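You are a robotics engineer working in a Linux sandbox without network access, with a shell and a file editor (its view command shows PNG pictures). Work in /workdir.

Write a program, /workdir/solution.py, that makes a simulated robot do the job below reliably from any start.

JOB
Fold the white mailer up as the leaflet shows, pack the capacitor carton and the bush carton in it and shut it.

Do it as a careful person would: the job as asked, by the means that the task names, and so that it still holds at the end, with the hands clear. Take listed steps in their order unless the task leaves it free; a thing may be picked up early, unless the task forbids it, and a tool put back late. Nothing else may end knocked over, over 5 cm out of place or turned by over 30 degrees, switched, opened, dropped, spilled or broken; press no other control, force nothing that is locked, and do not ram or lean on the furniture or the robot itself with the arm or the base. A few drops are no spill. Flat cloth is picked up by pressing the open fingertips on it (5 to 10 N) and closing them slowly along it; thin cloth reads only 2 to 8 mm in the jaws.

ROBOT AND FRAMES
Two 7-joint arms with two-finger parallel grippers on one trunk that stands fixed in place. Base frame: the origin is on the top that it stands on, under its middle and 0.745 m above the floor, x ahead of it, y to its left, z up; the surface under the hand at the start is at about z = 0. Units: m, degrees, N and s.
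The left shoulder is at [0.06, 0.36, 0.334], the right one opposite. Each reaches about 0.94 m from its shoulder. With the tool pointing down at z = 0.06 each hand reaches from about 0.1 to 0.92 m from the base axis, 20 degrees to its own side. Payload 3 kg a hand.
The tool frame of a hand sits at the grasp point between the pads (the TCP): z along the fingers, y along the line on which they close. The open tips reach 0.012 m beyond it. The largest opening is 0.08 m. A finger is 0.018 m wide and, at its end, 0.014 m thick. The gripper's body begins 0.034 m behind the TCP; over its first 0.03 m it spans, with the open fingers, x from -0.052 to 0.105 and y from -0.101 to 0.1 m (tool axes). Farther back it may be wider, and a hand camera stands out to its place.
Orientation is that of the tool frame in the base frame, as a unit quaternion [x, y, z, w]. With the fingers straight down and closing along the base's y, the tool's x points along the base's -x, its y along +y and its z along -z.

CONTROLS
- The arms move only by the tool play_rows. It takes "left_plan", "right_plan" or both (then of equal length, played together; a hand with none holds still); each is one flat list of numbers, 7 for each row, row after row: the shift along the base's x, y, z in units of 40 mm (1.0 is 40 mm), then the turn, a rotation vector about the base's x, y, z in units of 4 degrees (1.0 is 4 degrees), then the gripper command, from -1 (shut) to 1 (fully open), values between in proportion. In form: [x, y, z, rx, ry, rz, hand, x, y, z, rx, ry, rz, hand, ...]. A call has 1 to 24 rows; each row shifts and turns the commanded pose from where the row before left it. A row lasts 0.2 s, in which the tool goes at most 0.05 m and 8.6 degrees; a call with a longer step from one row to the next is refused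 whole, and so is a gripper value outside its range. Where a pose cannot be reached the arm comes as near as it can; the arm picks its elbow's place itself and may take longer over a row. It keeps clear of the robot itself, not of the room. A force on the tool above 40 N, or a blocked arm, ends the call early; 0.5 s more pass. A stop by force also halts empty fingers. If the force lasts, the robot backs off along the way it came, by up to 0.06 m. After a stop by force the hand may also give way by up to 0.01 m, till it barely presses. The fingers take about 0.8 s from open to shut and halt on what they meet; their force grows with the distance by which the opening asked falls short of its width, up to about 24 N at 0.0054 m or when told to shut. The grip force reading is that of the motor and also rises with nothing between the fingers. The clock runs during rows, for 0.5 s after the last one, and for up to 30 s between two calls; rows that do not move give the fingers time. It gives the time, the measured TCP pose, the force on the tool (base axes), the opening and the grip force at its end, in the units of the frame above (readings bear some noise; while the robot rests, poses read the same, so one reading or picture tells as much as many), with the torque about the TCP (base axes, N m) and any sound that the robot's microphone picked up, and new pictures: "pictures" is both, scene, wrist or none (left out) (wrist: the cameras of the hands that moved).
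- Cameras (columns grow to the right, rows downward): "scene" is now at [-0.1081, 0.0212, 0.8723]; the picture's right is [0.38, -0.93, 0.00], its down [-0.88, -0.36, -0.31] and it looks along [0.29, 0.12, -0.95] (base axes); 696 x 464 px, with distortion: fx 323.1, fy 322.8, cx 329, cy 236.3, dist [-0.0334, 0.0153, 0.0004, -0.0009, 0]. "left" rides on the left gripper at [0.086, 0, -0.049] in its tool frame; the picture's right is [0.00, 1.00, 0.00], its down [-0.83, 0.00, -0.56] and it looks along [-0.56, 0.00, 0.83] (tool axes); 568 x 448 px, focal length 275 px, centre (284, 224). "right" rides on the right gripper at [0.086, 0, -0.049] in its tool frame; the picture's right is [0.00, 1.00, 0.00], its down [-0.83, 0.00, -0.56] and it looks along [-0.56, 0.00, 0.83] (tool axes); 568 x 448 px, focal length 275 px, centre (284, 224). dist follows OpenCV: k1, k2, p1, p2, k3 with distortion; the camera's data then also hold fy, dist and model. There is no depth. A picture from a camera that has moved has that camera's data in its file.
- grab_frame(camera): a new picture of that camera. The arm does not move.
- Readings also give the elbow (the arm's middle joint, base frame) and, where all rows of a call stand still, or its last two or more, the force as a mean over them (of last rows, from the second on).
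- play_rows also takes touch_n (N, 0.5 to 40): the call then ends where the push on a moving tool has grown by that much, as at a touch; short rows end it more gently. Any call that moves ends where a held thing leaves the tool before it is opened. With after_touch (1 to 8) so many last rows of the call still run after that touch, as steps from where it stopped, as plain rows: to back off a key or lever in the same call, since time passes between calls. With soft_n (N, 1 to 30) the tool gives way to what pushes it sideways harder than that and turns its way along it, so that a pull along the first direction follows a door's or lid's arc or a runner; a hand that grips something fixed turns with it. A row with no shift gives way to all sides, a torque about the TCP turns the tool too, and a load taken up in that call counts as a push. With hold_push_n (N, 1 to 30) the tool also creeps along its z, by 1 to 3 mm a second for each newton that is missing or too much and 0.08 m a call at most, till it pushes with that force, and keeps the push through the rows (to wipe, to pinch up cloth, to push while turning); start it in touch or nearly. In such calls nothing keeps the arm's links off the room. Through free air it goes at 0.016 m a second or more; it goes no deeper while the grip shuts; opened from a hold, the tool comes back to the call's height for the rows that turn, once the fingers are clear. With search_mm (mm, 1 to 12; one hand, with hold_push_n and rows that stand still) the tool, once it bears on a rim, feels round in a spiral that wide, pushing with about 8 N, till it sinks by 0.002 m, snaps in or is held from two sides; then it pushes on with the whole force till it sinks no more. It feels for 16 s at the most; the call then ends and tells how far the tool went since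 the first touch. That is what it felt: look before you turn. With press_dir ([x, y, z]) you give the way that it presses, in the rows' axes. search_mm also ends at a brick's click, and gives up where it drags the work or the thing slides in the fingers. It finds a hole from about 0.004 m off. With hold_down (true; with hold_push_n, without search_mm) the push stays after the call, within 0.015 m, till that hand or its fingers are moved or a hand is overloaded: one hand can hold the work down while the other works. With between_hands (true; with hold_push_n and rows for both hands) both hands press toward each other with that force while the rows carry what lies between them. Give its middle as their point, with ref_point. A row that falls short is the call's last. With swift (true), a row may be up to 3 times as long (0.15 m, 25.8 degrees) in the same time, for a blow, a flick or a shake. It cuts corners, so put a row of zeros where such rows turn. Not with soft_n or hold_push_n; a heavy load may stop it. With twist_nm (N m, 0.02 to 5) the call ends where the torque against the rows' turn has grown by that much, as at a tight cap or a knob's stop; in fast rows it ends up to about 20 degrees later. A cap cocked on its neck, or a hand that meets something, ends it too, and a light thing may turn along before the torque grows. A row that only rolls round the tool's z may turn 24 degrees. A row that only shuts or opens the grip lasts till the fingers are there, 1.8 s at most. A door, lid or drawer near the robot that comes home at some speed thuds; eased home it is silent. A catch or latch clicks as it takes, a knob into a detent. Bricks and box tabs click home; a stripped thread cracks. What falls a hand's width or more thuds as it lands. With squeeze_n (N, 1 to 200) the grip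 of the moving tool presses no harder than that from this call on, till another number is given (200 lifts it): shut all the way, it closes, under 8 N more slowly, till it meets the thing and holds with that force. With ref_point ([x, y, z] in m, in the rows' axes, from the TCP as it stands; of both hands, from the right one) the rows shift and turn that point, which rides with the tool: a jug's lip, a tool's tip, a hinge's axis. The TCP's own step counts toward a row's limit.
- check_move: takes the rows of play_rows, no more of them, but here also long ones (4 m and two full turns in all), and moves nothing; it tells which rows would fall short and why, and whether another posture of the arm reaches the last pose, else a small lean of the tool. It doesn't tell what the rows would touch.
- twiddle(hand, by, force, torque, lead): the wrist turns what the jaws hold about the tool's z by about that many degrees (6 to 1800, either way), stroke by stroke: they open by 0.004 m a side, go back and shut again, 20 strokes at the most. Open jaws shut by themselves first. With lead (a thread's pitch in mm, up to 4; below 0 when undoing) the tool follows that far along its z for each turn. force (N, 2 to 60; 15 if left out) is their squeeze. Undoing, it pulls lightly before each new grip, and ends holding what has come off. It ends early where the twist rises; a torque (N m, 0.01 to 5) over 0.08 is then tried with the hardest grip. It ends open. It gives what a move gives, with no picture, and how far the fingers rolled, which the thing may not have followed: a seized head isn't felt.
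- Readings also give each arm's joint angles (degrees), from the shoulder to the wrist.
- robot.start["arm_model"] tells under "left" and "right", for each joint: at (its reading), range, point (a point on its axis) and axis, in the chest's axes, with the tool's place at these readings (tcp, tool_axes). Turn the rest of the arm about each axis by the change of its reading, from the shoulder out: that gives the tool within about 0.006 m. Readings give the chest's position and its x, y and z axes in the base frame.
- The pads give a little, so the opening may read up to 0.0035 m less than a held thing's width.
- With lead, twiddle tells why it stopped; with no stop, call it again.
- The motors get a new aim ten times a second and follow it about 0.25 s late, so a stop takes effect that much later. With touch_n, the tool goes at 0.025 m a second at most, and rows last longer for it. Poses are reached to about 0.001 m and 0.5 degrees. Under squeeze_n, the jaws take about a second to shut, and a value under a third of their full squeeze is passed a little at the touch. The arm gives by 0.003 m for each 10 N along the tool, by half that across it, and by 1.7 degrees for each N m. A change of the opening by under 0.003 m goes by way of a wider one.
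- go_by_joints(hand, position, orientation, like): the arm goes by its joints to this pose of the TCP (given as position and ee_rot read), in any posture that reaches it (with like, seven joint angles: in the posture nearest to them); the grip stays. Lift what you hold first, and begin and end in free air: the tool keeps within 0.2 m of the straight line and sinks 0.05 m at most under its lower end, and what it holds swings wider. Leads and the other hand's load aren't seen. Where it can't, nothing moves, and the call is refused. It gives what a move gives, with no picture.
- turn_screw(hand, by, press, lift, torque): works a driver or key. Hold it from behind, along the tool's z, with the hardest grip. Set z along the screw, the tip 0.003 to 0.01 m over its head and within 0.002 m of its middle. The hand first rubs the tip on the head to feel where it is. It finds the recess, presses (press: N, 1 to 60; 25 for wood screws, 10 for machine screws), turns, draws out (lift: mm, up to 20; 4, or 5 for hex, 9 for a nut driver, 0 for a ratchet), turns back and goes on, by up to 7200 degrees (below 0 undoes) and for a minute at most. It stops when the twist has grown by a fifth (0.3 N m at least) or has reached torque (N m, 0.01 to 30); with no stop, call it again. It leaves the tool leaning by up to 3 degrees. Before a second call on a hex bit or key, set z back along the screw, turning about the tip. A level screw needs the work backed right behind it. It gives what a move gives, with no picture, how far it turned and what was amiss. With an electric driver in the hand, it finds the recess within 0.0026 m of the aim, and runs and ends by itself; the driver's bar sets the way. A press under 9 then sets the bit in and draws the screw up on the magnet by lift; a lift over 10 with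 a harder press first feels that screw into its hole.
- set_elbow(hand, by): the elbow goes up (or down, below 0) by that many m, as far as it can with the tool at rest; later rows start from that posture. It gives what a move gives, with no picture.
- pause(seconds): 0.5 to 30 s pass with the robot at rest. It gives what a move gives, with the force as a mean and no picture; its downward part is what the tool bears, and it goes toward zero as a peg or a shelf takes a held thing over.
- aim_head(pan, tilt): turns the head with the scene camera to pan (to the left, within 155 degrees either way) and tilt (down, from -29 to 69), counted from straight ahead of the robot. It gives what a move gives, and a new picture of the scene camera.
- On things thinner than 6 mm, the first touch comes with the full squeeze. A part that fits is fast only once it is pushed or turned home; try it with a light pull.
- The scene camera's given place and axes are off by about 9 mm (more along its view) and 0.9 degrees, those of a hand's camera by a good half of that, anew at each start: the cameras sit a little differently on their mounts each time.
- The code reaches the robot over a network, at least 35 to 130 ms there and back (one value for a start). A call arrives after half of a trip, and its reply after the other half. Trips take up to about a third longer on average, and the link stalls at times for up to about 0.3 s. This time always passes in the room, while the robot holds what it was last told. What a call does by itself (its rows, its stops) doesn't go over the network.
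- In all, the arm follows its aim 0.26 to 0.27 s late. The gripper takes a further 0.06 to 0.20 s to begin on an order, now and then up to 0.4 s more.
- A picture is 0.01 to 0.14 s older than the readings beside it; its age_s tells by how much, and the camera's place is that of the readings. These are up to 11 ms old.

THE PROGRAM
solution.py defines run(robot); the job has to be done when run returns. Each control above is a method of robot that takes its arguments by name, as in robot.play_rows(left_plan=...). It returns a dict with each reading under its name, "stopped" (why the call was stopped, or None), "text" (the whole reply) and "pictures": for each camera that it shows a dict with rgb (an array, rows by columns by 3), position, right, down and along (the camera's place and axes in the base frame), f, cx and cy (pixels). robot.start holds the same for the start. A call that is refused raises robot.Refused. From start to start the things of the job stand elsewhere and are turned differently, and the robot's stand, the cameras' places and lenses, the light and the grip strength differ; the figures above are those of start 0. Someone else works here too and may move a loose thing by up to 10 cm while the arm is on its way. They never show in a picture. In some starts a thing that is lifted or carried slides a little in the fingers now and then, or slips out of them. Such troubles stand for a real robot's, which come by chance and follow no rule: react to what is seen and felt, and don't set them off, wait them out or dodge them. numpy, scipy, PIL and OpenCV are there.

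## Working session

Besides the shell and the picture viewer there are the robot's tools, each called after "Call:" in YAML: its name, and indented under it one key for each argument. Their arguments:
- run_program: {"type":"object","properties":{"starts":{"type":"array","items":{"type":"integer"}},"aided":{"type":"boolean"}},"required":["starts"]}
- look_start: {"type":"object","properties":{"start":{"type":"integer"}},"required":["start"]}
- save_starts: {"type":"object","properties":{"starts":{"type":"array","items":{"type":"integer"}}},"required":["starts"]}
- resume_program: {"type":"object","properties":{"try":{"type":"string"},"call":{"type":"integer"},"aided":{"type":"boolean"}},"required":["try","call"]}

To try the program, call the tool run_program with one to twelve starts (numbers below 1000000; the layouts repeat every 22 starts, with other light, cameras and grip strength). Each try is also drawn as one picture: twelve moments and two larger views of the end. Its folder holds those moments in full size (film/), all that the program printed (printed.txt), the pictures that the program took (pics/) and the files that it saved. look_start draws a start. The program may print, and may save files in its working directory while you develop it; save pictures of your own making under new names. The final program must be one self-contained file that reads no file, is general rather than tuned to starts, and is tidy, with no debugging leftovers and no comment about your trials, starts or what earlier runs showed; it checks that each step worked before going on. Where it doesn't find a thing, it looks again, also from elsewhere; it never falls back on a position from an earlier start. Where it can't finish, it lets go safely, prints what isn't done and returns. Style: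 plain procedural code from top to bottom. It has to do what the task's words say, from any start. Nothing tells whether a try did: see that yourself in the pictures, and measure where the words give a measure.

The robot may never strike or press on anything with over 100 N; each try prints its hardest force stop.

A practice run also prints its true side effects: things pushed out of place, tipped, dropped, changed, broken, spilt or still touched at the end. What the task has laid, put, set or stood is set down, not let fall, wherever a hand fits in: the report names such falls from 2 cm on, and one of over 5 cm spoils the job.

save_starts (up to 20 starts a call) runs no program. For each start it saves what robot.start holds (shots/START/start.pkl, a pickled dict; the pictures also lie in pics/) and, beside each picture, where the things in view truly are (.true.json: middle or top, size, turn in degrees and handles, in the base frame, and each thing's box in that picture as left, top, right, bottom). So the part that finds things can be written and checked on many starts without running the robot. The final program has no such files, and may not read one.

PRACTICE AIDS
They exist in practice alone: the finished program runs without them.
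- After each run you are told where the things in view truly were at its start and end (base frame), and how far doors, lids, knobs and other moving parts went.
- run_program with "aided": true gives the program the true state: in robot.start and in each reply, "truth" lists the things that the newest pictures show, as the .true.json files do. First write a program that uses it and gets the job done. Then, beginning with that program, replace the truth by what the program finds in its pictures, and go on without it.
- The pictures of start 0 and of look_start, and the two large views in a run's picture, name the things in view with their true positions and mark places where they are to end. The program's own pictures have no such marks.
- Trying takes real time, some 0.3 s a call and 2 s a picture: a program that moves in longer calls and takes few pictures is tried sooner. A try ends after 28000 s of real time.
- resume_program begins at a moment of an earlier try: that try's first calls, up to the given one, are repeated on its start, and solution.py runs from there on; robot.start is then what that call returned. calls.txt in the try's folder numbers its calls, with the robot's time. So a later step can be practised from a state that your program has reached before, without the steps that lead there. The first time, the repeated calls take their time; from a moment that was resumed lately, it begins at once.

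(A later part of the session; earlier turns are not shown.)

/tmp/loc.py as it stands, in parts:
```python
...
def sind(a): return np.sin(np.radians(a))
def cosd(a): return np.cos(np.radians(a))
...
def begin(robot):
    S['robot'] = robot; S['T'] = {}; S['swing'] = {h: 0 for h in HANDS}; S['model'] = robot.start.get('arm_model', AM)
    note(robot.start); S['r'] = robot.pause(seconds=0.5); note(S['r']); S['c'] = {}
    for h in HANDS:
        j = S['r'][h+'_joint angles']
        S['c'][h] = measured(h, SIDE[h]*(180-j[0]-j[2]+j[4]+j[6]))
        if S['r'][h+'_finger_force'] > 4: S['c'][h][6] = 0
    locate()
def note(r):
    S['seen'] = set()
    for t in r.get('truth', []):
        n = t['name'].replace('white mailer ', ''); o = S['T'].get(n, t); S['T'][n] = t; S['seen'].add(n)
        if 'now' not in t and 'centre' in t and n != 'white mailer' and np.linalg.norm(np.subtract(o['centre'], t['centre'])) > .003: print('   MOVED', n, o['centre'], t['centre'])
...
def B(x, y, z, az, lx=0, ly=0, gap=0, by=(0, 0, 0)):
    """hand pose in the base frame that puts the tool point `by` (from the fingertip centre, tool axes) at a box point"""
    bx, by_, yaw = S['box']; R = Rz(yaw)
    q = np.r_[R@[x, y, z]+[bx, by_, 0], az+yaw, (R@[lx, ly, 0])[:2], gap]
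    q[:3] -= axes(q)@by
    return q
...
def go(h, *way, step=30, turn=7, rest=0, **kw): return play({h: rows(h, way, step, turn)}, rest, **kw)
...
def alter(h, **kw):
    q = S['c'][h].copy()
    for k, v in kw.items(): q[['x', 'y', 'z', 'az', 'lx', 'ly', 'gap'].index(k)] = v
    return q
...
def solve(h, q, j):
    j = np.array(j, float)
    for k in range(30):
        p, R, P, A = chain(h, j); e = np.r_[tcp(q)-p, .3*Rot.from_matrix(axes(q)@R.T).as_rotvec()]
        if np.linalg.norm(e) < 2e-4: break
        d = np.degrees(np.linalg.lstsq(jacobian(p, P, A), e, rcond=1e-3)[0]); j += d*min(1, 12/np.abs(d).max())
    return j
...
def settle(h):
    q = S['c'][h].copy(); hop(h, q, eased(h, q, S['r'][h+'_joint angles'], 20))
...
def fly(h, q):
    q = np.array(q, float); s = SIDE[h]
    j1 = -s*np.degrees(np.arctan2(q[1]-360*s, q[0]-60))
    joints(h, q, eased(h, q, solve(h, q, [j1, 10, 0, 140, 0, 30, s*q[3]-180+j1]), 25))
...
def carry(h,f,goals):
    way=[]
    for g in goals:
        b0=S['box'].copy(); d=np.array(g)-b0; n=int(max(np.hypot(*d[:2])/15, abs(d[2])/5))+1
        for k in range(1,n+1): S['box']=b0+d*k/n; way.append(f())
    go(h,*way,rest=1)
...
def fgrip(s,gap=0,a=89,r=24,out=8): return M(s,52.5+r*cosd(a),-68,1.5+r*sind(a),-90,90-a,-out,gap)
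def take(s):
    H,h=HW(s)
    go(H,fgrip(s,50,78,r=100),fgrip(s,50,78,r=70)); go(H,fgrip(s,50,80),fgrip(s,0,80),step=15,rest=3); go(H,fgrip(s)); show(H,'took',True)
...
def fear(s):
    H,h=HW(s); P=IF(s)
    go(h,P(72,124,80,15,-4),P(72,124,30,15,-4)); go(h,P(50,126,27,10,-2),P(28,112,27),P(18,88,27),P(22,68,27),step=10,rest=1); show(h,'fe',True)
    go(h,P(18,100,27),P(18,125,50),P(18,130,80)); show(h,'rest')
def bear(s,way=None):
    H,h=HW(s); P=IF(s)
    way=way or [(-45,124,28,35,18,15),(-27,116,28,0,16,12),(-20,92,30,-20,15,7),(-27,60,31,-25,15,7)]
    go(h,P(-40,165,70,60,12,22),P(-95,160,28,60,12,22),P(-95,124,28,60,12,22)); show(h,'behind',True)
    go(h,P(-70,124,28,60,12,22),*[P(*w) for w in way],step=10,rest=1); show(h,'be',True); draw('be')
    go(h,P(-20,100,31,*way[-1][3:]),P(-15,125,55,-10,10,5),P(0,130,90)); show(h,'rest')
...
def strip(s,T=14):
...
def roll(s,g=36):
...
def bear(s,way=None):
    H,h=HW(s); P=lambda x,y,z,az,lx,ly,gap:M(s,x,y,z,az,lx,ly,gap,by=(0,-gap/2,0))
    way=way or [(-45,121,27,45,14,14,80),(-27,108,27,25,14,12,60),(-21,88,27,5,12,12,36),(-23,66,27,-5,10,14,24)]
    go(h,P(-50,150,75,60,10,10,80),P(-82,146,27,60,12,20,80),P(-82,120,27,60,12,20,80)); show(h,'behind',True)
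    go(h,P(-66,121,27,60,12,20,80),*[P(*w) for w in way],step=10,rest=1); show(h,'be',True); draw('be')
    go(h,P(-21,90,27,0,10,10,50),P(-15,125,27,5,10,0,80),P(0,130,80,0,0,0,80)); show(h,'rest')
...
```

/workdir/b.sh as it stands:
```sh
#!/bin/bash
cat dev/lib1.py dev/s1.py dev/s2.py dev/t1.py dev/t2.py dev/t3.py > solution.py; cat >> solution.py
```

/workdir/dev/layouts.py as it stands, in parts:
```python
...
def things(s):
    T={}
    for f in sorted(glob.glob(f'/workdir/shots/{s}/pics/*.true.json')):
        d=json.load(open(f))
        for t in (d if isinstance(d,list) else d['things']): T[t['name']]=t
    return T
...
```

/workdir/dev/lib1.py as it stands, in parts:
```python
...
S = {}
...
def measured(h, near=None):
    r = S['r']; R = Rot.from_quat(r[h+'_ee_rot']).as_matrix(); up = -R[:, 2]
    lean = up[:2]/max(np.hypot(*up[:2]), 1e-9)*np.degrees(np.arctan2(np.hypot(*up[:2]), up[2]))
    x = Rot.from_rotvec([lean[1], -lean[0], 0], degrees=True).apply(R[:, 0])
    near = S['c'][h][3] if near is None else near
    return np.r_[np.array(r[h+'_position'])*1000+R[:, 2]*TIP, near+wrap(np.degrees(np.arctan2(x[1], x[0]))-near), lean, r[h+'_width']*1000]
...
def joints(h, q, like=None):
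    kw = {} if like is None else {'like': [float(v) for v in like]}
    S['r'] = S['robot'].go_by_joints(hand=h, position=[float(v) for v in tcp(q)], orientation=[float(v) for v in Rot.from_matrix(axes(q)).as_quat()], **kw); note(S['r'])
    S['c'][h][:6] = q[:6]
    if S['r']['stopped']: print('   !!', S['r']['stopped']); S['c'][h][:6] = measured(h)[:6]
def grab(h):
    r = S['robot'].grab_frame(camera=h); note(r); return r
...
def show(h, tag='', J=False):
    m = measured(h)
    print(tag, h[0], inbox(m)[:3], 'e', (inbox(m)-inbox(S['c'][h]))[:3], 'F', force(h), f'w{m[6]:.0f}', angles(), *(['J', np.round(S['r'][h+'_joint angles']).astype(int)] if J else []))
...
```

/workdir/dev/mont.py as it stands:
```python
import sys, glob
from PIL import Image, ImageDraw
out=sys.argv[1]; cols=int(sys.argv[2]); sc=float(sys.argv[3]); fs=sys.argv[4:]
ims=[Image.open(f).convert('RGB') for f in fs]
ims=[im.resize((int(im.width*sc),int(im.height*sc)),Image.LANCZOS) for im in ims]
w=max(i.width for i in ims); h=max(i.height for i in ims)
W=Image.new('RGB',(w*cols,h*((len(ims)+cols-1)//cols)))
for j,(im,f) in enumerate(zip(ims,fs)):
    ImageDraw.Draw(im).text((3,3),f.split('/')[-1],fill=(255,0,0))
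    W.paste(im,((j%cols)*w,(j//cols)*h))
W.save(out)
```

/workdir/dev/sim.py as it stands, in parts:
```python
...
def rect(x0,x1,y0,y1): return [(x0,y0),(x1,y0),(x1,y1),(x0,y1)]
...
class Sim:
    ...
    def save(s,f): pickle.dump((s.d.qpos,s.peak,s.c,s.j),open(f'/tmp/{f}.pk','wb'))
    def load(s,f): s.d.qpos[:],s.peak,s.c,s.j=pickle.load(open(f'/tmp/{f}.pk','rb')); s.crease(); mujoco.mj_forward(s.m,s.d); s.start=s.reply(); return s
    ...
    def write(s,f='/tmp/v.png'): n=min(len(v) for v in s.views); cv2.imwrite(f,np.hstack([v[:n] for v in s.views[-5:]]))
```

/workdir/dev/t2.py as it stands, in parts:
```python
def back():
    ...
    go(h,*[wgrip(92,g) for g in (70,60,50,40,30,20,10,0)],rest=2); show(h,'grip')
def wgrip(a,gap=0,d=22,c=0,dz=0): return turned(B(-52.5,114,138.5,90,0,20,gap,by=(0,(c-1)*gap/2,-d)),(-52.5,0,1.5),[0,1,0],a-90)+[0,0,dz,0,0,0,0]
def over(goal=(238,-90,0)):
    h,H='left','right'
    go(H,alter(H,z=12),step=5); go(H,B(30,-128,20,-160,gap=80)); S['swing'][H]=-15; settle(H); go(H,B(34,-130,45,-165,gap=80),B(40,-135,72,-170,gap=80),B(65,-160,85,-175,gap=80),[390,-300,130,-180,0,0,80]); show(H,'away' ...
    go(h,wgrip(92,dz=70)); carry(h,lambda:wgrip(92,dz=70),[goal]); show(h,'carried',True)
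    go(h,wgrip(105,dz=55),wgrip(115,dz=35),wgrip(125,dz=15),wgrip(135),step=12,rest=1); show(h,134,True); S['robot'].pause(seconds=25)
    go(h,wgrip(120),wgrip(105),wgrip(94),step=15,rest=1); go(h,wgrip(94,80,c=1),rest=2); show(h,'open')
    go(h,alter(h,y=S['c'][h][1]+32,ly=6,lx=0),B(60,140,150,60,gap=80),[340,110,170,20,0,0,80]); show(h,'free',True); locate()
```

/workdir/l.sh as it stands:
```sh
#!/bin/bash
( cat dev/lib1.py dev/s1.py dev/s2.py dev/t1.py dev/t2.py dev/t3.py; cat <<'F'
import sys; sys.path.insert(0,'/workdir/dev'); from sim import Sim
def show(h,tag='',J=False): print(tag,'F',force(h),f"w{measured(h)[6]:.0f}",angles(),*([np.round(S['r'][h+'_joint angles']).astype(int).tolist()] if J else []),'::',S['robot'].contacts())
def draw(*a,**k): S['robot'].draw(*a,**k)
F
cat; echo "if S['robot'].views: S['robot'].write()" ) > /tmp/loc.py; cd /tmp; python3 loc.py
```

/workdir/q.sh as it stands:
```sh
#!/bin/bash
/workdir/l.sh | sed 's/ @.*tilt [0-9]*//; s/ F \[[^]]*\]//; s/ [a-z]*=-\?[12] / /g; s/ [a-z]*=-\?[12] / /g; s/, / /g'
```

```bash
cd /workdir; head -5 runs/075_start0/printed.txt | cut -c1-220; tail -22 runs/075_start0/calls.txt | tr '\n' ';'; grep -a "left_joint" runs/075_start0/texts.txt | tail -3
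```

```text
down l [-173.8   90.6   25.8] e [ 0.6 -1.4 -0.7] F [-0.6  0.2  0.1] w80 F=75 B=13 lid=-1 |+ |- @[ 291. -108.    2.] 0 tilt 0 J [ 78  22   6 165  10 -26 -94]
32 l [-146.9   87.2   74.5] e [ 0.8 -0.5  0.1] F [-0.6  0.4  0.1] w80 F=75 B=27 lid=2 |+ w=6 |- @[ 291. -108.    4.] 0 tilt 2 J [ 87  10   0 166  27 -17 -95]
   !! stopped (left hand): the arm was blocked (hand on something outside); the commanded pose is now the measured one
   !! stopped (left hand): the arm was blocked (hand on something outside); the commanded pose is now the measured one
   !! stopped (left hand): the arm was blocked (hand on something outside); the commanded pose is now the measured one
54 129.6 s play_rows;55 131.7 s play_rows;56 132.5 s play_rows;57 133.7 s go_by_joints;58 134.9 s go_by_joints;59 136.0 s play_rows;60 136.7 s go_by_joints;61 137.5 s go_by_joints;62 138.2 s go_by_joints;63 138.9 s go_by_joints;64 139.6 s go_by_joints;65 140.3 s go_by_joints;66 141.0 s go_by_joints;67 141.7 s go_by_joints;68 142.4 s go_by_joints;69 143.1 s go_by_joints;70 143.8 s go_by_joints;71 144.5 s go_by_joints;72 145.2 s go_by_joints;73 145.9 s go_by_joints;74 146.6 s go_by_joints;75 147.3 s go_by_joints;left_joint angles: [87.1, 10.4, 0.3, 166.4, 27.1, -16.9, -95.0]
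left_joint angles: [92.5, 10.1, -3.2, 165.1, 35.4, -14.0, -96.3]
left_joint angles: [121.6, 10.7, -32.4, 164.1, 35.9, -6.3, -86.1]
```

View /workdir/runs/075_start0/film.png

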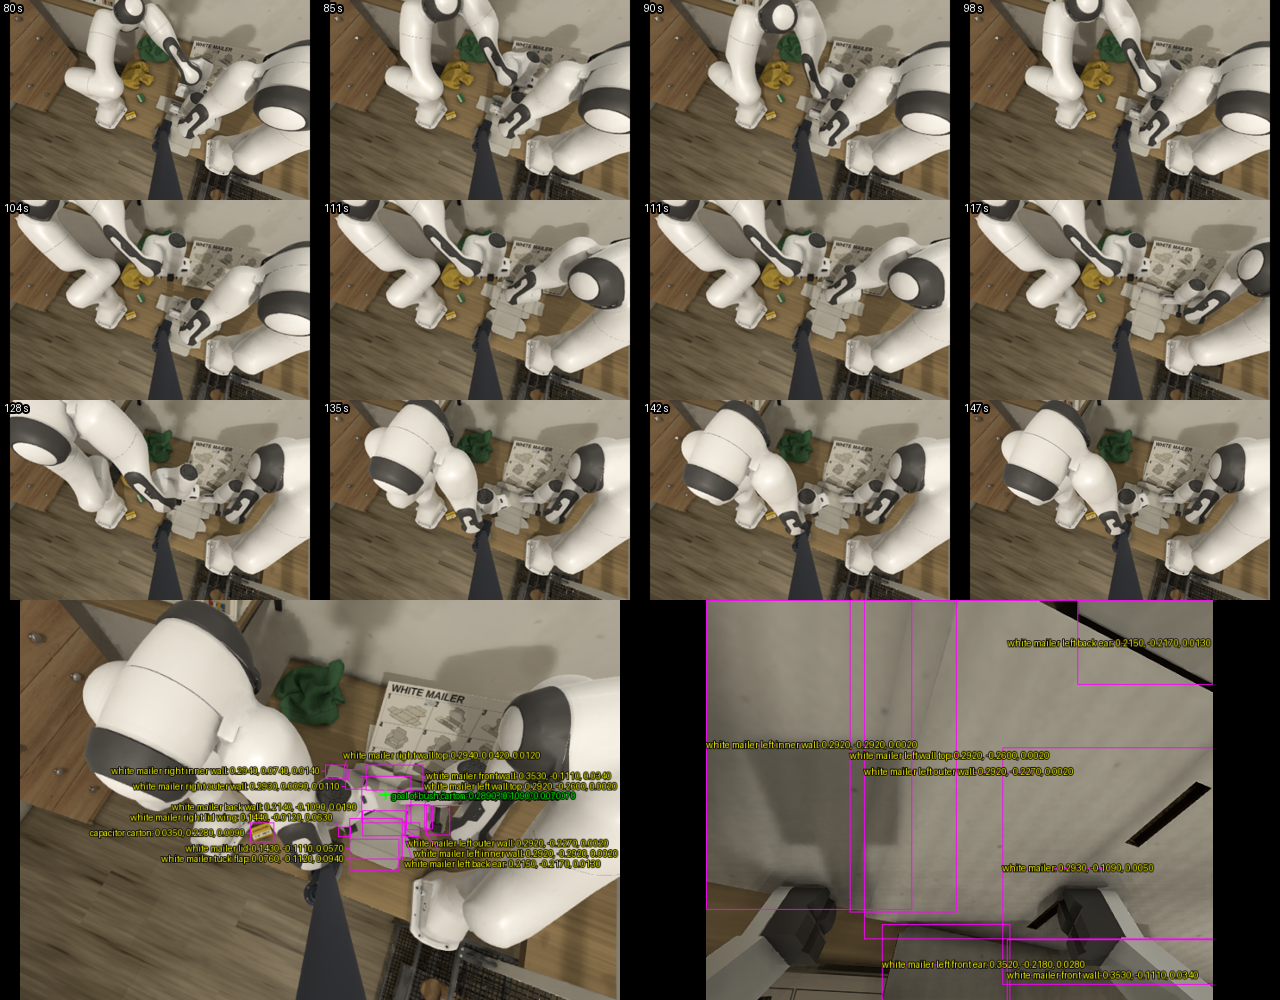

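```bash
cd /workdir; grep -a -A9 "^def back()" runs/071_start0/solution.py | sed -n 6,10p | cut -c1-250
python3 - <<'E'
p='dev/lib1.py'; s=open(p).read()
s=s.replace("""    if S['r']['stopped']: print('   !!', S['r']['stopped']); S['c'][h][:6] = measured(h)[:6]
def grab""","""    if S['r']['stopped']: print('   !!', S['r']['stopped']); S['c'][h][:6] = measured(h)[:6]; show(h, 'ABORT', True); raise Stop
def grab""")
open(p,'w').write(s)
E
```

```text
    f=lambda a,v:np.interp(a,[15,30,50,75,100],v)
    for a0,a1 in ((15,30),(30,50),(50,75),(75,90),(90,100)):
        go(h,*[P(a,f(a,[L-2,L-4,L-8,L-12,L-12]),f(a,[10,10,8,6,6]),f(a,[4,15,15,5,-15]),f(a,[45,50,70,90,90]),f(a,[0,0,0,5,12])) for a in np.linspace(a0,a1,7)],step=10,rest=1); show(h,a1)
def back():
    h,H='left','right'
```

```bash
cd /workdir; grep -a -A9 "^def back()" runs/071_start0/solution.py | tail -6 | cut -c1-250
```

```text
        return B(-52.5-r*cosd(a),y,1.5+r*sind(a),az,-lean*sind(az),lean*cosd(az)+out,gap,by=(0,-gap/2+off,-d))
    go(h,[200,40,150,20,0,5,80],P(16,20,22,d=-30,off=15),P(16,20,22,d=20,off=10)); show(h,'down',True)
    go(h,P(16,20,22,d=20,off=1),P(24,20,22,d=16),P(32,25,22,d=12),step=10,rest=1); show(h,32,True)
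    go(h,P(34,45,14),P(36,68,8),P(40,68,8,y=105),step=10,rest=1); show(h,40,True)
    f=lambda a,v:np.interp(a,[40,75,95],v)
    go(h,*[P(a,f(a,[68,85,90]),f(a,[8,5,-5]),f(a,[105,108,114]),d=f(a,[14,18,22]),out=f(a,[0,8,20])) for a in np.linspace(40,95,12)],step=14,rest=1); show(h,95,True)
```

```bash
cd /workdir; python3 - <<'E'
p='dev/t2.py'; s=open(p).read()
i=s.index('def back():'); j=s.index('def wgrip')
s=s[:i]+'''def back():
    h,H='left','right'
    def P(a,az,lx,ly,y=125.5,d=14,off=0):
        r=133+(125.5-y)*0.35
        return B(-52.5-r*cosd(a),y,1.5+r*sind(a),az,lx,ly,80,by=(0,-40+off,-d))
    fly(h,[190,0,150,15,0,0,80]); go(h,P(14,12,-4,18.5,d=-30,off=15),P(14,12,-4,18.5,d=18,off=10)); show(h,'down',True)
    go(h,P(14,16,-4,18.5,d=18,off=1),P(23,20,-4,19,d=15),P(32,25,-4.5,19,d=12),step=10,rest=1); show(h,32,True)
    go(h,P(34,45,-5,19),P(36,68,-5,19),P(40,68,-6,19,y=105),step=10,rest=1); show(h,40,True)
    f=lambda a,v:np.interp(a,[40,75,92],v)
    go(h,*[P(a,f(a,[68,85,90]),f(a,[-6,-6,2]),20,f(a,[105,108,114]),d=f(a,[14,18,22])) for a in np.linspace(40,92,12)],step=14,rest=1); show(h,92,True)
    go(h,*[wgrip(92,g) for g in (70,60,50,40,30,20,10,0)],rest=2); show(h,'grip')
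'''+s[j:]
open(p,'w').write(s)
E
./q.sh <<'E' | cut -c1-150 
begin(Sim().load('flip')); S['c']['right']=B(28,-124,-5,-160,4*cosd(-160),4*sind(-160),80);
back(); S['robot'].save('back'); over(); S['robot'].save('over')
E
```

```text
down w80 F=75 B=12 |+ |- [78 22 6 166 9 -27 -94] :: 
32 w80 F=75 B=26 lid=3 |+ w=5 |- [71 10 9 168 8 -17 -84] :: 
40 w80 F=75 B=35 lid=7 |+ w=7 |- [61 7 17 167 15 -15 -50] :: 
92 w80 F=75 B=88 lid=7 |+ w=4 |- [-34 26 74 156 -57 9 1] :: 
grip w-0 F=75 B=91 |+ |- :: 
away w80 F=77 B=82 lid=10 |+ |- [-2 -14 14 168 7 26 5] :: L.block/tuckflap:11.0 !Rj5:117 !~r:2 !Rj4:174
carried w-0 F=76 B=56 |+ |- [-67 37 116 169 -55 23 11] :: L.block/tuckflap:8.1
134 w0 F=77 B=133 |+ w=4 |- [-42 66 69 144 -31 44 -24] :: L.block/tuckflap:8.9 -backear/floor:7.7 +backear/floor:7.7
open w80 F=76 B=73 |+ |- :: -backear/floor:7.1 +backear/floor:7.1
free w80 F=76 B=73 |+ |- [-67 49 103 155 -60 58 -76] :: 
```

```bash
cd /workdir; ./b.sh <<'E'
def main():
    S['c']['right']=B(28,-124,-5,-160,4*cosd(-160),4*sind(-160),80); S['swing']['right']=-60
    back(); over()
    S['guard']=True; settle('left')
    fly('right',[360,-150,150,-100,0,0,80]); take(1); carry('right',lambda:fgrip(1),[(255,-70,0)]); grab('scene'); bear(1); fear(1); grab('scene'); strip(1); roll(1); grab('left'); grab('right')
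    go('left',alter('left',gap=30,y=S['c']['left'][1]),rest=2); go('left',alter('left',z=120)); show('left','end'); grab('left'); grab('right')
E
```

```text
(no output)
```

Call:
resume_program:
  try: "072_start0"
  call: 51
  aided: true

```text
start 0: the program ran to its end; ended at 154 s after 15 calls; force stops 0; side effects: spares mailer right dust is still touched; picture: runs/076_start0/film.png
truly, at the start (base frame, m): white mailer middle [0.19, -0.055, 0.002], turned 111.0 degrees; capacitor carton middle [0.035, 0.228, 0.009], turned -47.0 degrees; white mailer inside top [0.187, -0.057, 0.003], turned 111.0 degrees; bush carton middle [0.17, 0.215, 0.009], turned -129.0 degrees; mailer leaflet middle [0.495, -0.199, 0.133], turned -80.0 degrees; yellow t-shirt middle [0.311, 0.308, 0.032], its own corners (two of the hem, then the upper outer ends) [[0.29, 0.365, 0.001], [0.337, 0.315, 0.001], [0.301, 0.202, 0.004], [0.275, 0.28, 0.001]], the middle of its top edge [0.278, 0.293, 0.059], 18% lying open; switch base leaflet middle [0.579, 0.662, 0.468], turned -90.0 degrees; green shorts middle [0.601, 0.264, 0.031], its own corners (two of the hem, then the upper outer ends) [[0.638, 0.233, 0.001], [0.675, 0.33, 0.002], [0.484, 0.33, 0.002], [0.559, 0.211, 0.002]], the middle of its top edge [0.5, 0.178, 0.001], 22% lying open; white mailer left front ear middle [0.304, -0.127, 0.002], turned to -0.0 degrees (shut 90.0, open 0.0); white mailer front wall middle [0.267, -0.026, 0.002], turned to 0.0 degrees (shut 90.0, open 0.0); white mailer right front ear middle [0.227, 0.075, 0.002], turned to -0.0 degrees (shut 90.0, open 0.0); white mailer left outer wall middle [0.233, -0.165, 0.002], turned to -0.0 degrees (shut 90.0, open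 0.0); white mailer left wall top middle [0.245, -0.196, 0.002], turned to 0.0 degrees (shut 90.0, open 0.0); white mailer left inner wall middle [0.256, -0.226, 0.002], turned to 0.0 degrees (shut 90.0, open 0.0)
truly, at the end (base frame, m): white mailer middle [0.242, -0.089, 0.002], turned 90.0 degrees; capacitor carton middle [0.035, 0.228, 0.009], turned -47.0 degrees; white mailer inside top [0.238, -0.089, 0.003], turned 90.0 degrees; bush carton middle [0.17, 0.215, 0.009], turned -129.0 degrees; white mailer right lid wing middle [0.263, 0.01, 0.084], turned to 0.3 degrees (shut 90.0, open 0.0); white mailer right front ear middle [0.302, 0.019, 0.029], turned to 0.5 degrees (shut 90.0, open 0.0); white mailer right back ear middle [0.207, 0.019, 0.023], turned to 0.2 degrees (shut 90.0, open 0.0); white mailer right outer wall middle [0.242, 0.029, 0.002], turned to 0.2 degrees (shut 90.0, open 0.0); white mailer right wall top middle [0.242, 0.062, 0.002], turned to 0.0 degrees (shut 90.0, open 0.0); white mailer lid middle [0.263, -0.089, 0.084], turned to 4.5 degrees (shut 90.0, open 0.0); white mailer right inner wall middle [0.242, 0.094, 0.002], turned to -0.0 degrees (shut 90.0, open 0.0); white mailer tuck flap middle [0.316, -0.089, 0.139], turned to -0.0 degrees (shut 90.0, open 0.0); white mailer front wall middle [0.302, -0.089, 0.03], turned to 74.7 degrees (shut 90.0, open 0.0); white mailer back wall middle [0.209, -0.089, 0.024], turned to 129.6 degrees (shut 90.0, open 0.0); mailer leaflet middle [0.495, -0.199, 0.133], turned -80.0 degrees; white mailer left front ear middle [0.302, -0.196, 0.029], turned to 0.5 degrees (shut 90.0, open 0.0)
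truly, parts that move: white mailer left front ear turns from 90 (shut) to 0 (open) degrees: -0 at the start, -0 to 0.5 on the way, 0.5 at the end; white mailer front wall turns from 90 (shut) to 0 (open) degrees: 0 at the start, 0 to 75 on the way, 74.7 at the end; white mailer right front ear turns from 90 (shut) to 0 (open) degrees: -0 at the start, -0 to 0.5 on the way, 0.5 at the end; white mailer left outer wall turns from 90 (shut) to 0 (open) degrees: -0 at the start, -0 to 2.5 on the way, 0.2 at the end; white mailer left wall top turns from 90 (shut) to 0 (open) degrees: 0 at the start, -0.5 to 0 on the way, -0.5 at the end; white mailer left inner wall turns from 90 (shut) to 0 (open) degrees: 0 at the start, 0 to 0.6 on the way, 0.4 at the end; white mailer left back ear turns from 90 (shut) to 0 (open) degrees: 0.1 at the start, 0.1 to 0.1 on the way, 0.1 at the end; white mailer back wall turns from 90 (shut) to 0 (open) degrees: 12.7 at the start, 12.7 to 129.6 on the way, 129.6 at the end
down l [-173.9   90.7   26.2] e [ 0.5 -1.4 -0.2] F [-0.4  0.3  0. ] w80 F=75 B=13 lid=-1 |+ |- @[ 291. -108.    2.] 0 tilt 0 J [ 77  22   7 165  10 -26 -94]
32 l [-146.4   88.2   73.9] e [1.5 0.7 0.1] F [-0.6 -0.1 -0.1] w80 F=75 B=28 lid=2 |+ w=6 |- o=1 @[ 291. -108.    3.] 0 tilt 1 J [ 70  10  10 168   9 -17 -85]
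40 l [-122.2   87.1   85.6] e [-0.3  0.2 -1.5] F [-0.3 -0.2 -1.6] w80 F=75 B=35 lid=5 |+ w=5 |- o=2 @[ 291. -108.    5.] 0 tilt 2 J [ 61   8  17 167  16 -15 -50]
92 l [ -8.7 107.7 117.8] e [-0.2  1.5  1.4] F [-1.7  0.4  0.2] w80 F=75 lid=8 |+ w=6 |- @[ 292. -108.    2.] 0 tilt 0 J [-35  27  75 157 -58  10   2]
grip l [-48.2 106.2 118.5] e [ 0.3 -0.3  0.7] F [-1.8  3.9  6.3] w3 F=75 lid=2 |+ |- @[ 292. -108.    2.] 0 tilt 0
away r [  99.9 -190.9  130.4] e [0.9 1.1 0.4] F [ 0.4  1.  -0.4] w80 B=88 lid=4 |+ |- @[ 296. -108.    2.] 0 tilt 0 J [-12 -14  27 167  15  26   0]
carried l [-48.9 106.5 187.9] e [-0.5  0.   0.1] F [ 0.3 -0.3  0.6] w2 B=50 lid=1 |+ w=1 |- @[228. -89.  37.] 1 tilt 41 J [-66  38 115 168 -57  24  12]
   !! ['the left forearm leant on something, up to 27 N', 'stopped in row 14 (left hand): the arm was blocked (forearm on something outside); the commanded pose is now the measured one']
ABORT at [267.3  17.5  88.3  98.   42.1  22.1   2.5] l [ 29.3 107.5  88.3] e [-0.5  1.   4.5] F [-0.5 -1.5  0.9] w2 F=75 B=130 lid=4 |+ |- @[242. -89.   2.] 0 tilt 0 J [-42  64  70 145 -29  43 -25]
```

```bash
cd /workdir; ls runs/076_start0/film | tail -3; python3 dev/mont.py /tmp/m.png 2 0.9 $(ls runs/076_start0/film/* | tail -1) shots/1/pics/000_scene.png shots/2/pics/000_scene.png shots/7/pics/000_scene.png; python3 - <<'E'
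import sys; sys.path.insert(0,'/workdir/dev'); import kin, numpy as np
np.set_printoptions(precision=2,suppress=True)
print(kin.fk('left',np.radians([-42,64,70,145,-29,43,-25]))[2])
E
```

```text
09_147s.png
10_154s.png
11_154s.png
[[0.06 0.36 0.33]
 [0.06 0.36 0.33]
 [0.27 0.55 0.47]
 [0.33 0.5  0.45]
 [0.37 0.17 0.24]
 [0.37 0.17 0.24]
 [0.34 0.06 0.16]]
```

View /tmp/m.png

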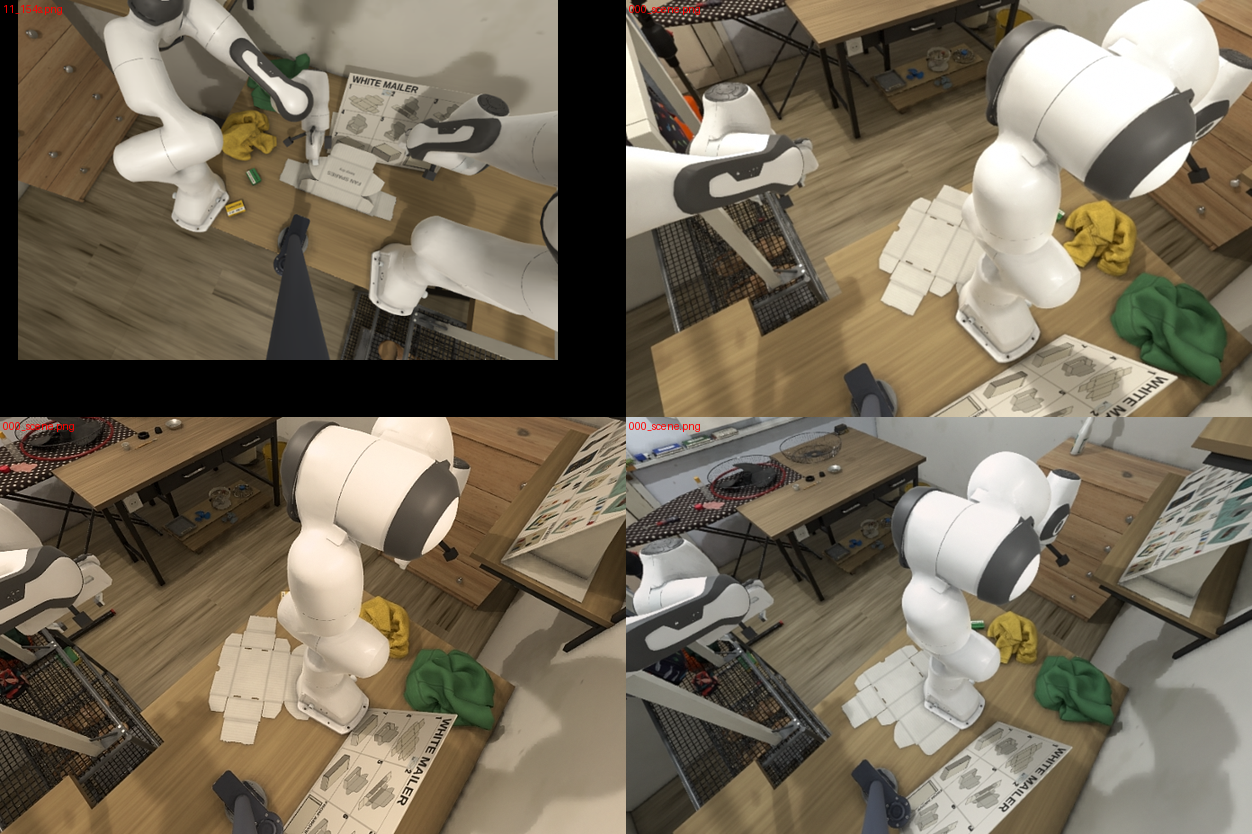

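```bash
cd /workdir; cat dev/layouts.py | head -30; python3 - <<'E'
import pickle, numpy as np, json,glob
for s in range(22):
    st=pickle.load(open(f'/workdir/shots/{s}/start.pkl','rb'))
    T={}
    for f in glob.glob(f'/workdir/shots/{s}/pics/*.true.json'):
        d=json.load(open(f)); d=d if isinstance(d,list) else d.get('things',d)
        for t in d: T[t['name']]=t
    m=T['white mailer']
    print(s,np.round(np.array(st['left_position'])*1000).astype(int),np.round(np.array(st['right_position'])*1000).astype(int),'M',np.round(np.array(m['centre'][:2])*1000).astype(int),round((m['yaw']-90+180)%360-180),'sw',T.get('switch base leaflet',{}).get('centre'),'ml',T.get('mailer leaflet',{}).get('centre'))
E
./b.sh <<'E'
def main():
    for p,t in ((20,69),(25,40),(25,5),(80,50)): note(S['robot'].aim_head(pan=p,tilt=t))
E
```

```text
import json,glob,numpy as np,cv2
def things(s):
    T={}
    for f in sorted(glob.glob(f'/workdir/shots/{s}/pics/*.true.json')):
        d=json.load(open(f))
        for t in (d if isinstance(d,list) else d['things']): T[t['name']]=t
    return T
half=[(0,-111),(85,-111),(85,-109),(108,-107.5),(132.5,-93),(132.5,-55.5),(88,-55),(147.5,-53.6),(154,-49.5),(209.5,-47),(209.5,47),(154,49.5),(147.5,53.6),(88,55),(132.5,55.5),(132.5,93),(108,107.5),(85,109),(77,113.5),(90,117.5),(105,129),(125.5,156),(125.5,187),(77,204),(72,212),(72,248),(57,263),(0,263)]
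OUT=np.array(half+[(-a,b) for a,b in half[::-1]])/1000
def R2(a): a=np.radians(a); return np.array([[np.cos(a),-np.sin(a)],[np.sin(a),np.cos(a)]])
if __name__=='__main__':
    tiles=[]
    for s in range(22):
        T=things(s); im=np.full((250,330,3),255,np.uint8); k=220
        px=lambda P:np.round(np.stack([130-np.array(P)[...,1]*k,170-np.array(P)[...,0]*k],-1)).astype(np.int32)
        for n,t in T.items():
            if 'moves' in t or t.get('centre') is None: continue
            c=np.array(t['centre'][:2])
            if n=='white mailer': cv2.polylines(im,[px(c+OUT@R2(t['yaw']).T)],True,(0,0,0))
            elif t.get('size') and t.get('yaw') is not None:
                a,b=np.array(t['size'][:2])/2; cv2.polylines(im,[px(c+np.array([[a,b],[a,-b],[-a,-b],[-a,b]])@R2(t['yaw']).T)],True,(255,0,0) if 'leaf' in n else (0,0,255))
            else: cv2.circle(im,tuple(px(c).tolist()),int(0.11*k),(0,160,0))
        for c,r in (((0,0),.055),((.06,.36),.085),((.06,-.36),.085)): cv2.circle(im,tuple(px(c).tolist()),int(r*k),(120,120,120),2)
        cv2.putText(im,str(s),(3,15),0,0.5,(0,0,0)); cv2.rectangle(im,(0,0),(329,249),(0,0,0)); tiles.append(im)
        L=T.get('mailer leaflet')
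        print(s,T['white mailer']['centre'][:2],T['white mailer']['yaw'],L and (L['centre'],L.get('size'),L.get('yaw')))
    tiles+= [tiles[0]*0]*2
    cv2.imwrite('/tmp/lay.png',np.vstack([np.hstack(tiles[i:i+6]) for i in range(0,24,6)]))
0 [438 349 344] [485 -14 303] M [190 -55] 21 sw [0.579, 0.662, 0.468] ml [0.495, -0.199, 0.133]
1 [484 -32 237] [  68 -780  283] M [ 283 -330] 33 sw None ml None
2 [535 -26 301] [  69 -780  240] M [ 250 -258] 35 sw [-0.229, -1.012, 0.468] ml None
3 [637 264 294] [ 601 -264  329] M [186 -77] 72 sw [0.579, 0.662, 0.468] ml [0.519, -0.118, 0.133]
4 [448 336 319] [ 512 -116  305] M [132 -86] -179 sw None ml [0.519, -0.132, 0.133]
5 [381 410 240] [481  65 271] M [169 -24] 69 sw [0.578, 0.662, 0.468] ml [0.483, -0.14, 0.133]
6 [570 191 278] [ 490 -227  271] M [ 195 -129] 55 sw None ml [0.501, -0.177, 0.133]
7 [528 -30 302] [  69 -780  311] M [ 199 -273] -10 sw None ml None
8 [644 -58 288] [ 371 -470  296] M [ 209 -199] 10 sw None ml None
9 [575 -44 240] [  69 -780  300] M [ 198 -287] 3 sw [-0.229, -1.012, 0.468] ml None
10 [ 524 -104  263] [ 421 -450  342] M [ 234 -220] 26 sw None ml None
11 [537 -92 303] [  68 -780  344] M [ 244 -288] -58 sw [-0.179, -1.062, 0.468] ml None
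12 [555 -72 323] [  69 -780  264] M [ 208 -271] -25 sw None ml None
13 [484 -27 275] [  69 -780  254] M [ 221 -276] -29 sw None ml None
14 [536 -62 299] [  69 -780  237] M [ 283 -330] -7 sw None ml None
15 [574 -50 258] [ 383 -413  331] M [ 279 -248] -24 sw None ml None
16 [350 336 291] [543  20 272] M [184 -14] 104 sw None ml [0.496, -0.129, 0.133]
17 [552 -88 304] [  69 -780  343] M [ 231 -269] 29 sw [-0.279, -1.062, 0.468] ml None
18 [485  -5 261] [  69 -780  261] M [ 211 -292] -12 sw None ml None
19 [525 264 245] [ 521 -165  316] M [183 -98] 42 sw [0.578, 0.662, 0.468] ml [0.501, -0.194, 0.133]
20 [ 620 -117  257] [  69 -780  232] M [ 292 -315] 15 sw [-0.179, -1.062, 0.468] ml None
21 [477 334 305] [ 662 -159  326] M [212 -83] 56 sw [0.578, 0.662, 0.468] ml [0.537, -0.131, 0.133]
```

Call:
run_program:
  starts: [1]
  aided: true

```text
start 1: the program ran to its end; ended at 7 s after 5 calls; force stops 0; side effects: none; picture: runs/077_start1/film.png
truly, at the start (base frame, m): white mailer middle [0.283, -0.33, 0.002], turned 123.0 degrees; capacitor carton middle [0.134, -0.583, 0.009], turned -54.0 degrees; white mailer inside top [0.28, -0.332, 0.003], turned 123.0 degrees; bush carton middle [0.171, -0.707, 0.009], turned 13.0 degrees; yellow t-shirt middle [0.039, -0.758, 0.032], its own corners (two of the hem, then the upper outer ends) [[0.06, -0.815, 0.001], [0.013, -0.765, 0.001], [0.049, -0.652, 0.004], [0.074, -0.73, 0.001]], the middle of its top edge [0.072, -0.743, 0.059], 18% lying open; white mailer right front ear middle [0.293, -0.195, 0.002], turned to -0.0 degrees (shut 90.0, open 0.0); white mailer front wall middle [0.352, -0.286, 0.002], turned to 0.0 degrees (shut 90.0, open 0.0); white mailer right wall top middle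 [0.202, -0.203, 0.002], turned to 0.0 degrees (shut 90.0, open 0.0); white mailer right outer wall middle [0.22, -0.23, 0.002], turned to -0.0 degrees (shut 90.0, open 0.0); white mailer right inner wall middle [0.185, -0.175, 0.002], turned to 0.0 degrees (shut 90.0, open 0.0); green shorts middle [-0.251, -0.714, 0.031], its own corners (two of the hem, then the upper outer ends) [[-0.288, -0.683, 0.001], [-0.325, -0.78, 0.002], [-0.134, -0.78, 0.002], [-0.21, -0.661, 0.002]], the middle of its top edge [-0.15, -0.628, 0.001], 22% lying open; white mailer left lid wing middle [0.199, -0.5, 0.002], turned to 0.0 degrees (shut 90.0, open 0.0); white mailer left front ear middle [0.409, -0.377, 0.002], turned to -0.0 degrees (shut 90.0, open 0.0); white mailer tuck flap middle [0.082, -0.459, 0.002], turned to -0.0 degrees (shut 90.0, open 0.0)
truly, at the end (base frame, m): white mailer middle [0.283, -0.33, 0.002], turned 123.0 degrees; capacitor carton middle [0.134, -0.583, 0.009], turned -54.0 degrees; white mailer inside top [0.28, -0.332, 0.003], turned 123.0 degrees; bush carton middle [0.171, -0.707, 0.009], turned 13.0 degrees; yellow t-shirt middle [0.039, -0.758, 0.032], its own corners (two of the hem, then the upper outer ends) [[0.06, -0.815, 0.001], [0.013, -0.765, 0.001], [0.049, -0.652, 0.004], [0.074, -0.73, 0.001]], the middle of its top edge [0.072, -0.743, 0.059], 18% lying open; white mailer front wall middle [0.352, -0.286, 0.002], turned to 0.0 degrees (shut 90.0, open 0.0); white mailer left lid wing middle [0.199, -0.5, 0.002], turned to 0.0 degrees (shut 90.0, open 0.0); white mailer left front ear middle [0.409, -0.377, 0.002], turned to -0.0 degrees (shut 90.0, open 0.0); white mailer tuck flap middle [0.082, -0.459, 0.002], turned to -0.0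 degrees (shut 90.0, open 0.0)
truly, parts that move: white mailer right front ear turns from 90 (shut) to 0 (open) degrees: -0 at the start, -0 to -0 on the way, -0 at the end; white mailer front wall turns from 90 (shut) to 0 (open) degrees: 0 at the start, 0 to 0 on the way, 0 at the end; white mailer right wall top turns from 90 (shut) to 0 (open) degrees: 0 at the start, 0 to 0 on the way, 0 at the end; white mailer right outer wall turns from 90 (shut) to 0 (open) degrees: -0 at the start, -0 to -0 on the way, -0 at the end; white mailer right inner wall turns from 90 (shut) to 0 (open) degrees: 0 at the start, 0 to 0 on the way, 0 at the end; white mailer left lid wing turns from 90 (shut) to 0 (open) degrees: 0 at the start, 0 to 0 on the way, 0 at the end; white mailer left front ear turns from 90 (shut) to 0 (open) degrees: -0 at the start, -0 to -0 on the way, -0 at the end; white mailer tuck flap turns from 90 (shut) to 0 (open) degrees: -0 at the start, -0 to -0 on the way, -0 at the end
```

```bash
cd /workdir; ls runs/077_start1/pics/*.png; python3 dev/mont.py /tmp/m.png 2 0.9 $(ls runs/077_start1/pics/*scene.png | tail -4)
```

```text
runs/077_start1/pics/000_left.png
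runs/077_start1/pics/000_right.png
runs/077_start1/pics/000_scene.png
runs/077_start1/pics/002_scene.png
runs/077_start1/pics/003_scene.png
runs/077_start1/pics/004_scene.png
runs/077_start1/pics/005_scene.png
```

View /tmp/m.png

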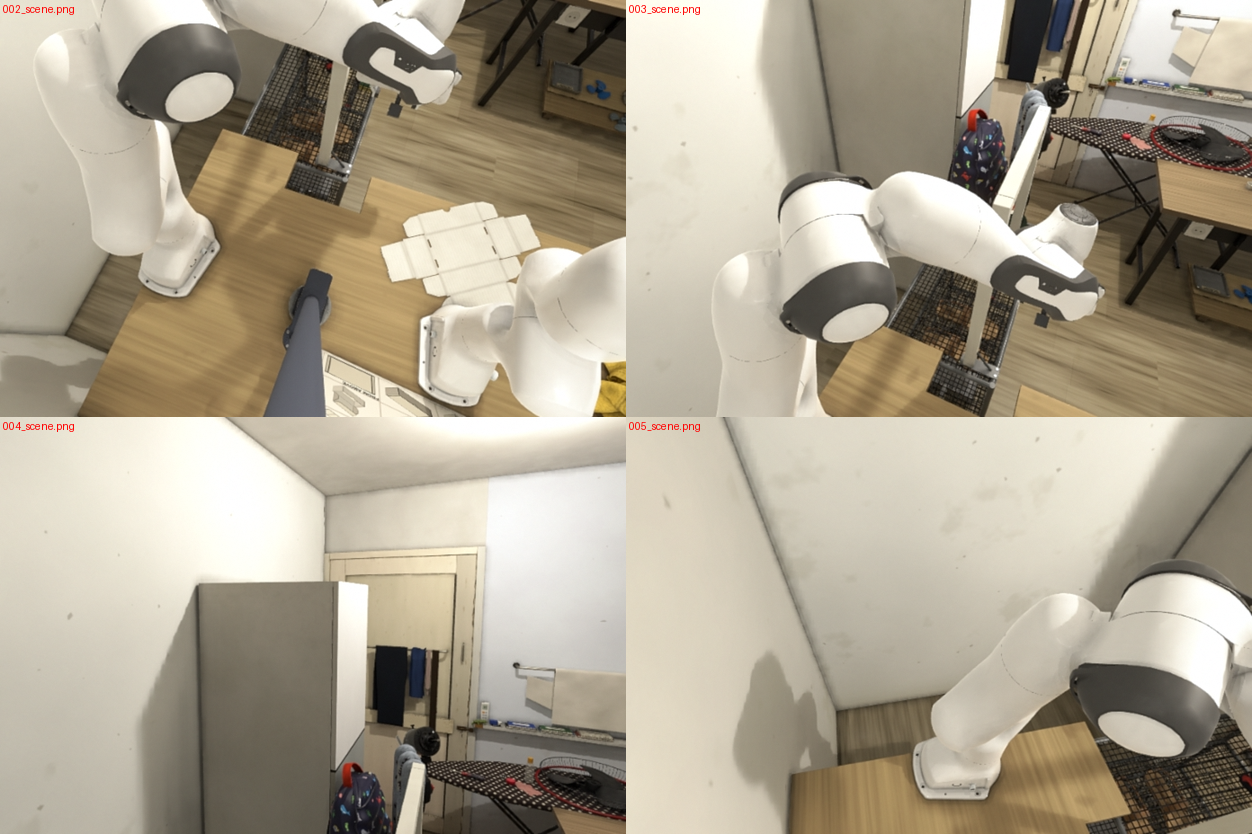

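```bash
cd /workdir; python3 - <<'E'
import sys; sys.path.insert(0,'dev'); from vis import *
c=load('runs/077_start1/pics/002_scene.png'); print(c['position'])
a=rect(c,[0,0,0],[0,-1,0],[1,0,0],(-.55,.5),(-.2,.6),.0016,grid=.05)
c2=load('runs/077_start1/pics/003_scene.png'); print(c2['position'])
b=cv2.resize(c2['rgb'][60:440,330:520],None,fx=1.315,fy=1.315)[:500]
c3=load('shots/0/pics/000_scene.png'); d=cv2.resize(c3['rgb'][300:464,400:696],None,fx=1.5,fy=1.5); d=np.vstack([d,np.zeros((500-len(d),d.shape[1],3),np.uint8)])
print(a.shape,b.shape)
Image.fromarray(np.hstack([a[:500],b,d])).save('/tmp/m.png')
E
```

```text
[-0.103   0.0207  0.8753]
[-0.0741  0.0401  0.9151]
(500, 657, 3) (500, 250, 3)
```

View /tmp/m.png

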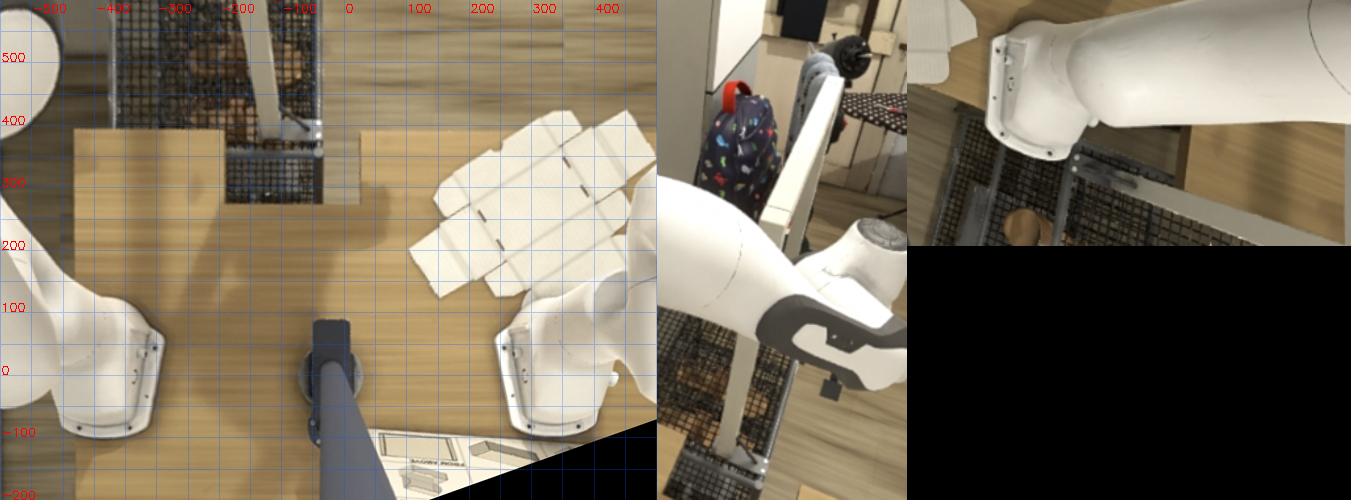

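```bash
cd /workdir; python3 - <<'E'
import sys; sys.path.insert(0,'dev'); from layouts import *; from vis import *
o={}
for s in range(22):
    T=things(s); t=T.get('yellow t-shirt')
    o.setdefault(tuple(np.round(np.array(t['centre'][:2])+[.311,.308],2)) if t else None,[]).append(s)
print({(tuple(map(float,k)) if k else k):v for k,v in o.items()})
def ray(c,u,v,off=None):
    d=c['along']+(u-c['cx'])/c['f']*c['right']*1.02+(v-c['cy'])/c['fy']*c['down']*1.02; p=c['position'].copy()
    if off: p[:2]=np.array(off)-p[:2]; d[:2]*=-1
    return p,d/np.linalg.norm(d)
def tri(R):
    A=sum(np.eye(3)-np.outer(d,d) for p,d in R); b=sum((np.eye(3)-np.outer(d,d))@p for p,d in R); x=np.linalg.solve(A,b); return x.round(3),[np.linalg.norm(np.cross(x-p,d)).round(3) for p,d in R]
print(tri([ray(load('runs/077_start1/pics/002_scene.png'),386,196,(.35,-.45)),ray(load('shots/0/pics/000_scene.png'),513,405)]))
print(tri([ray(load('runs/077_start1/pics/002_scene.png'),360,182,(.35,-.45)),ray(load('shots/0/pics/000_scene.png'),545,421)]))
E
python3 dev/mont.py /tmp/m.png 2 0.9 shots/{3,5}/pics/000_scene.png
```

```text
{(0.62, 0.62): [0, 3, 4, 5, 6, 16, 19, 21], (0.35, -0.45): [1, 14], (0.35, -0.35): [2, 9], (0.3, -0.4): [7, 12, 13, 17, 18], None: [8, 10, 15], (0.4, -0.4): [11, 20]}
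(array([-0.069, -0.493, -0.078]), [np.float64(0.006), np.float64(0.006)])
(array([-0.077, -0.572, -0.063]), [np.float64(0.003), np.float64(0.003)])
```

View /tmp/m.png

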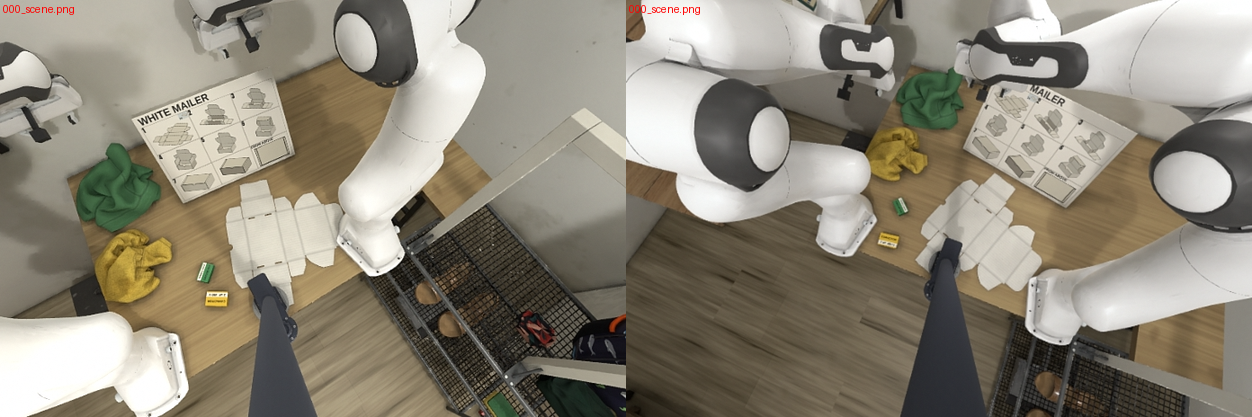

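```bash
cd /workdir; python3 - <<'E'
import sys; sys.path.insert(0,'dev'); from layouts import *; from vis import *
def ray(c,u,v,off=None):
    d=c['along']+(u-c['cx'])/c['f']*c['right']*1.02+(v-c['cy'])/c['fy']*c['down']*1.02; p=c['position'].copy()
    if off: p[:2]=np.array(off)-p[:2]; d[:2]*=-1
    return p,d/np.linalg.norm(d)
def tri(R):
    A=sum(np.eye(3)-np.outer(d,d) for p,d in R); b=sum((np.eye(3)-np.outer(d,d))@p for p,d in R); x=np.linalg.solve(A,b); return x.round(3),[float(np.linalg.norm(np.cross(x-p,d)).round(3)) for p,d in R]
print('top',tri([ray(load('runs/077_start1/pics/003_scene.png'),417,229,(.35,-.45)),ray(load('shots/3/pics/000_scene.png'),643,128)]))
def pl(r,z): p,d=r; return (p+d*(z-p[2])/d[2]).round(3)
c=load('runs/077_start1/pics/005_scene.png'); print('corner B',pl(ray(c,(838-626)/.9,(710-417)/.9),-.745),pl(ray(c,(945-626)/.9,(693-417)/.9),-.745))
ims=[rect(load(f'shots/{s}/pics/000_scene.png'),[0,0,0],[0,-1,0],[1,0,0],(-.45,.6),(-.1,.55),.0024,grid=.05) for s in (8,10,15)]
Image.fromarray(np.hstack(ims)).save('/tmp/m.png')
E
```

```text
top (array([-0.065, -0.562,  0.529]), [0.004, 0.004])
corner B [-0.434  0.977 -0.745] [ 0.139  0.978 -0.745]
```

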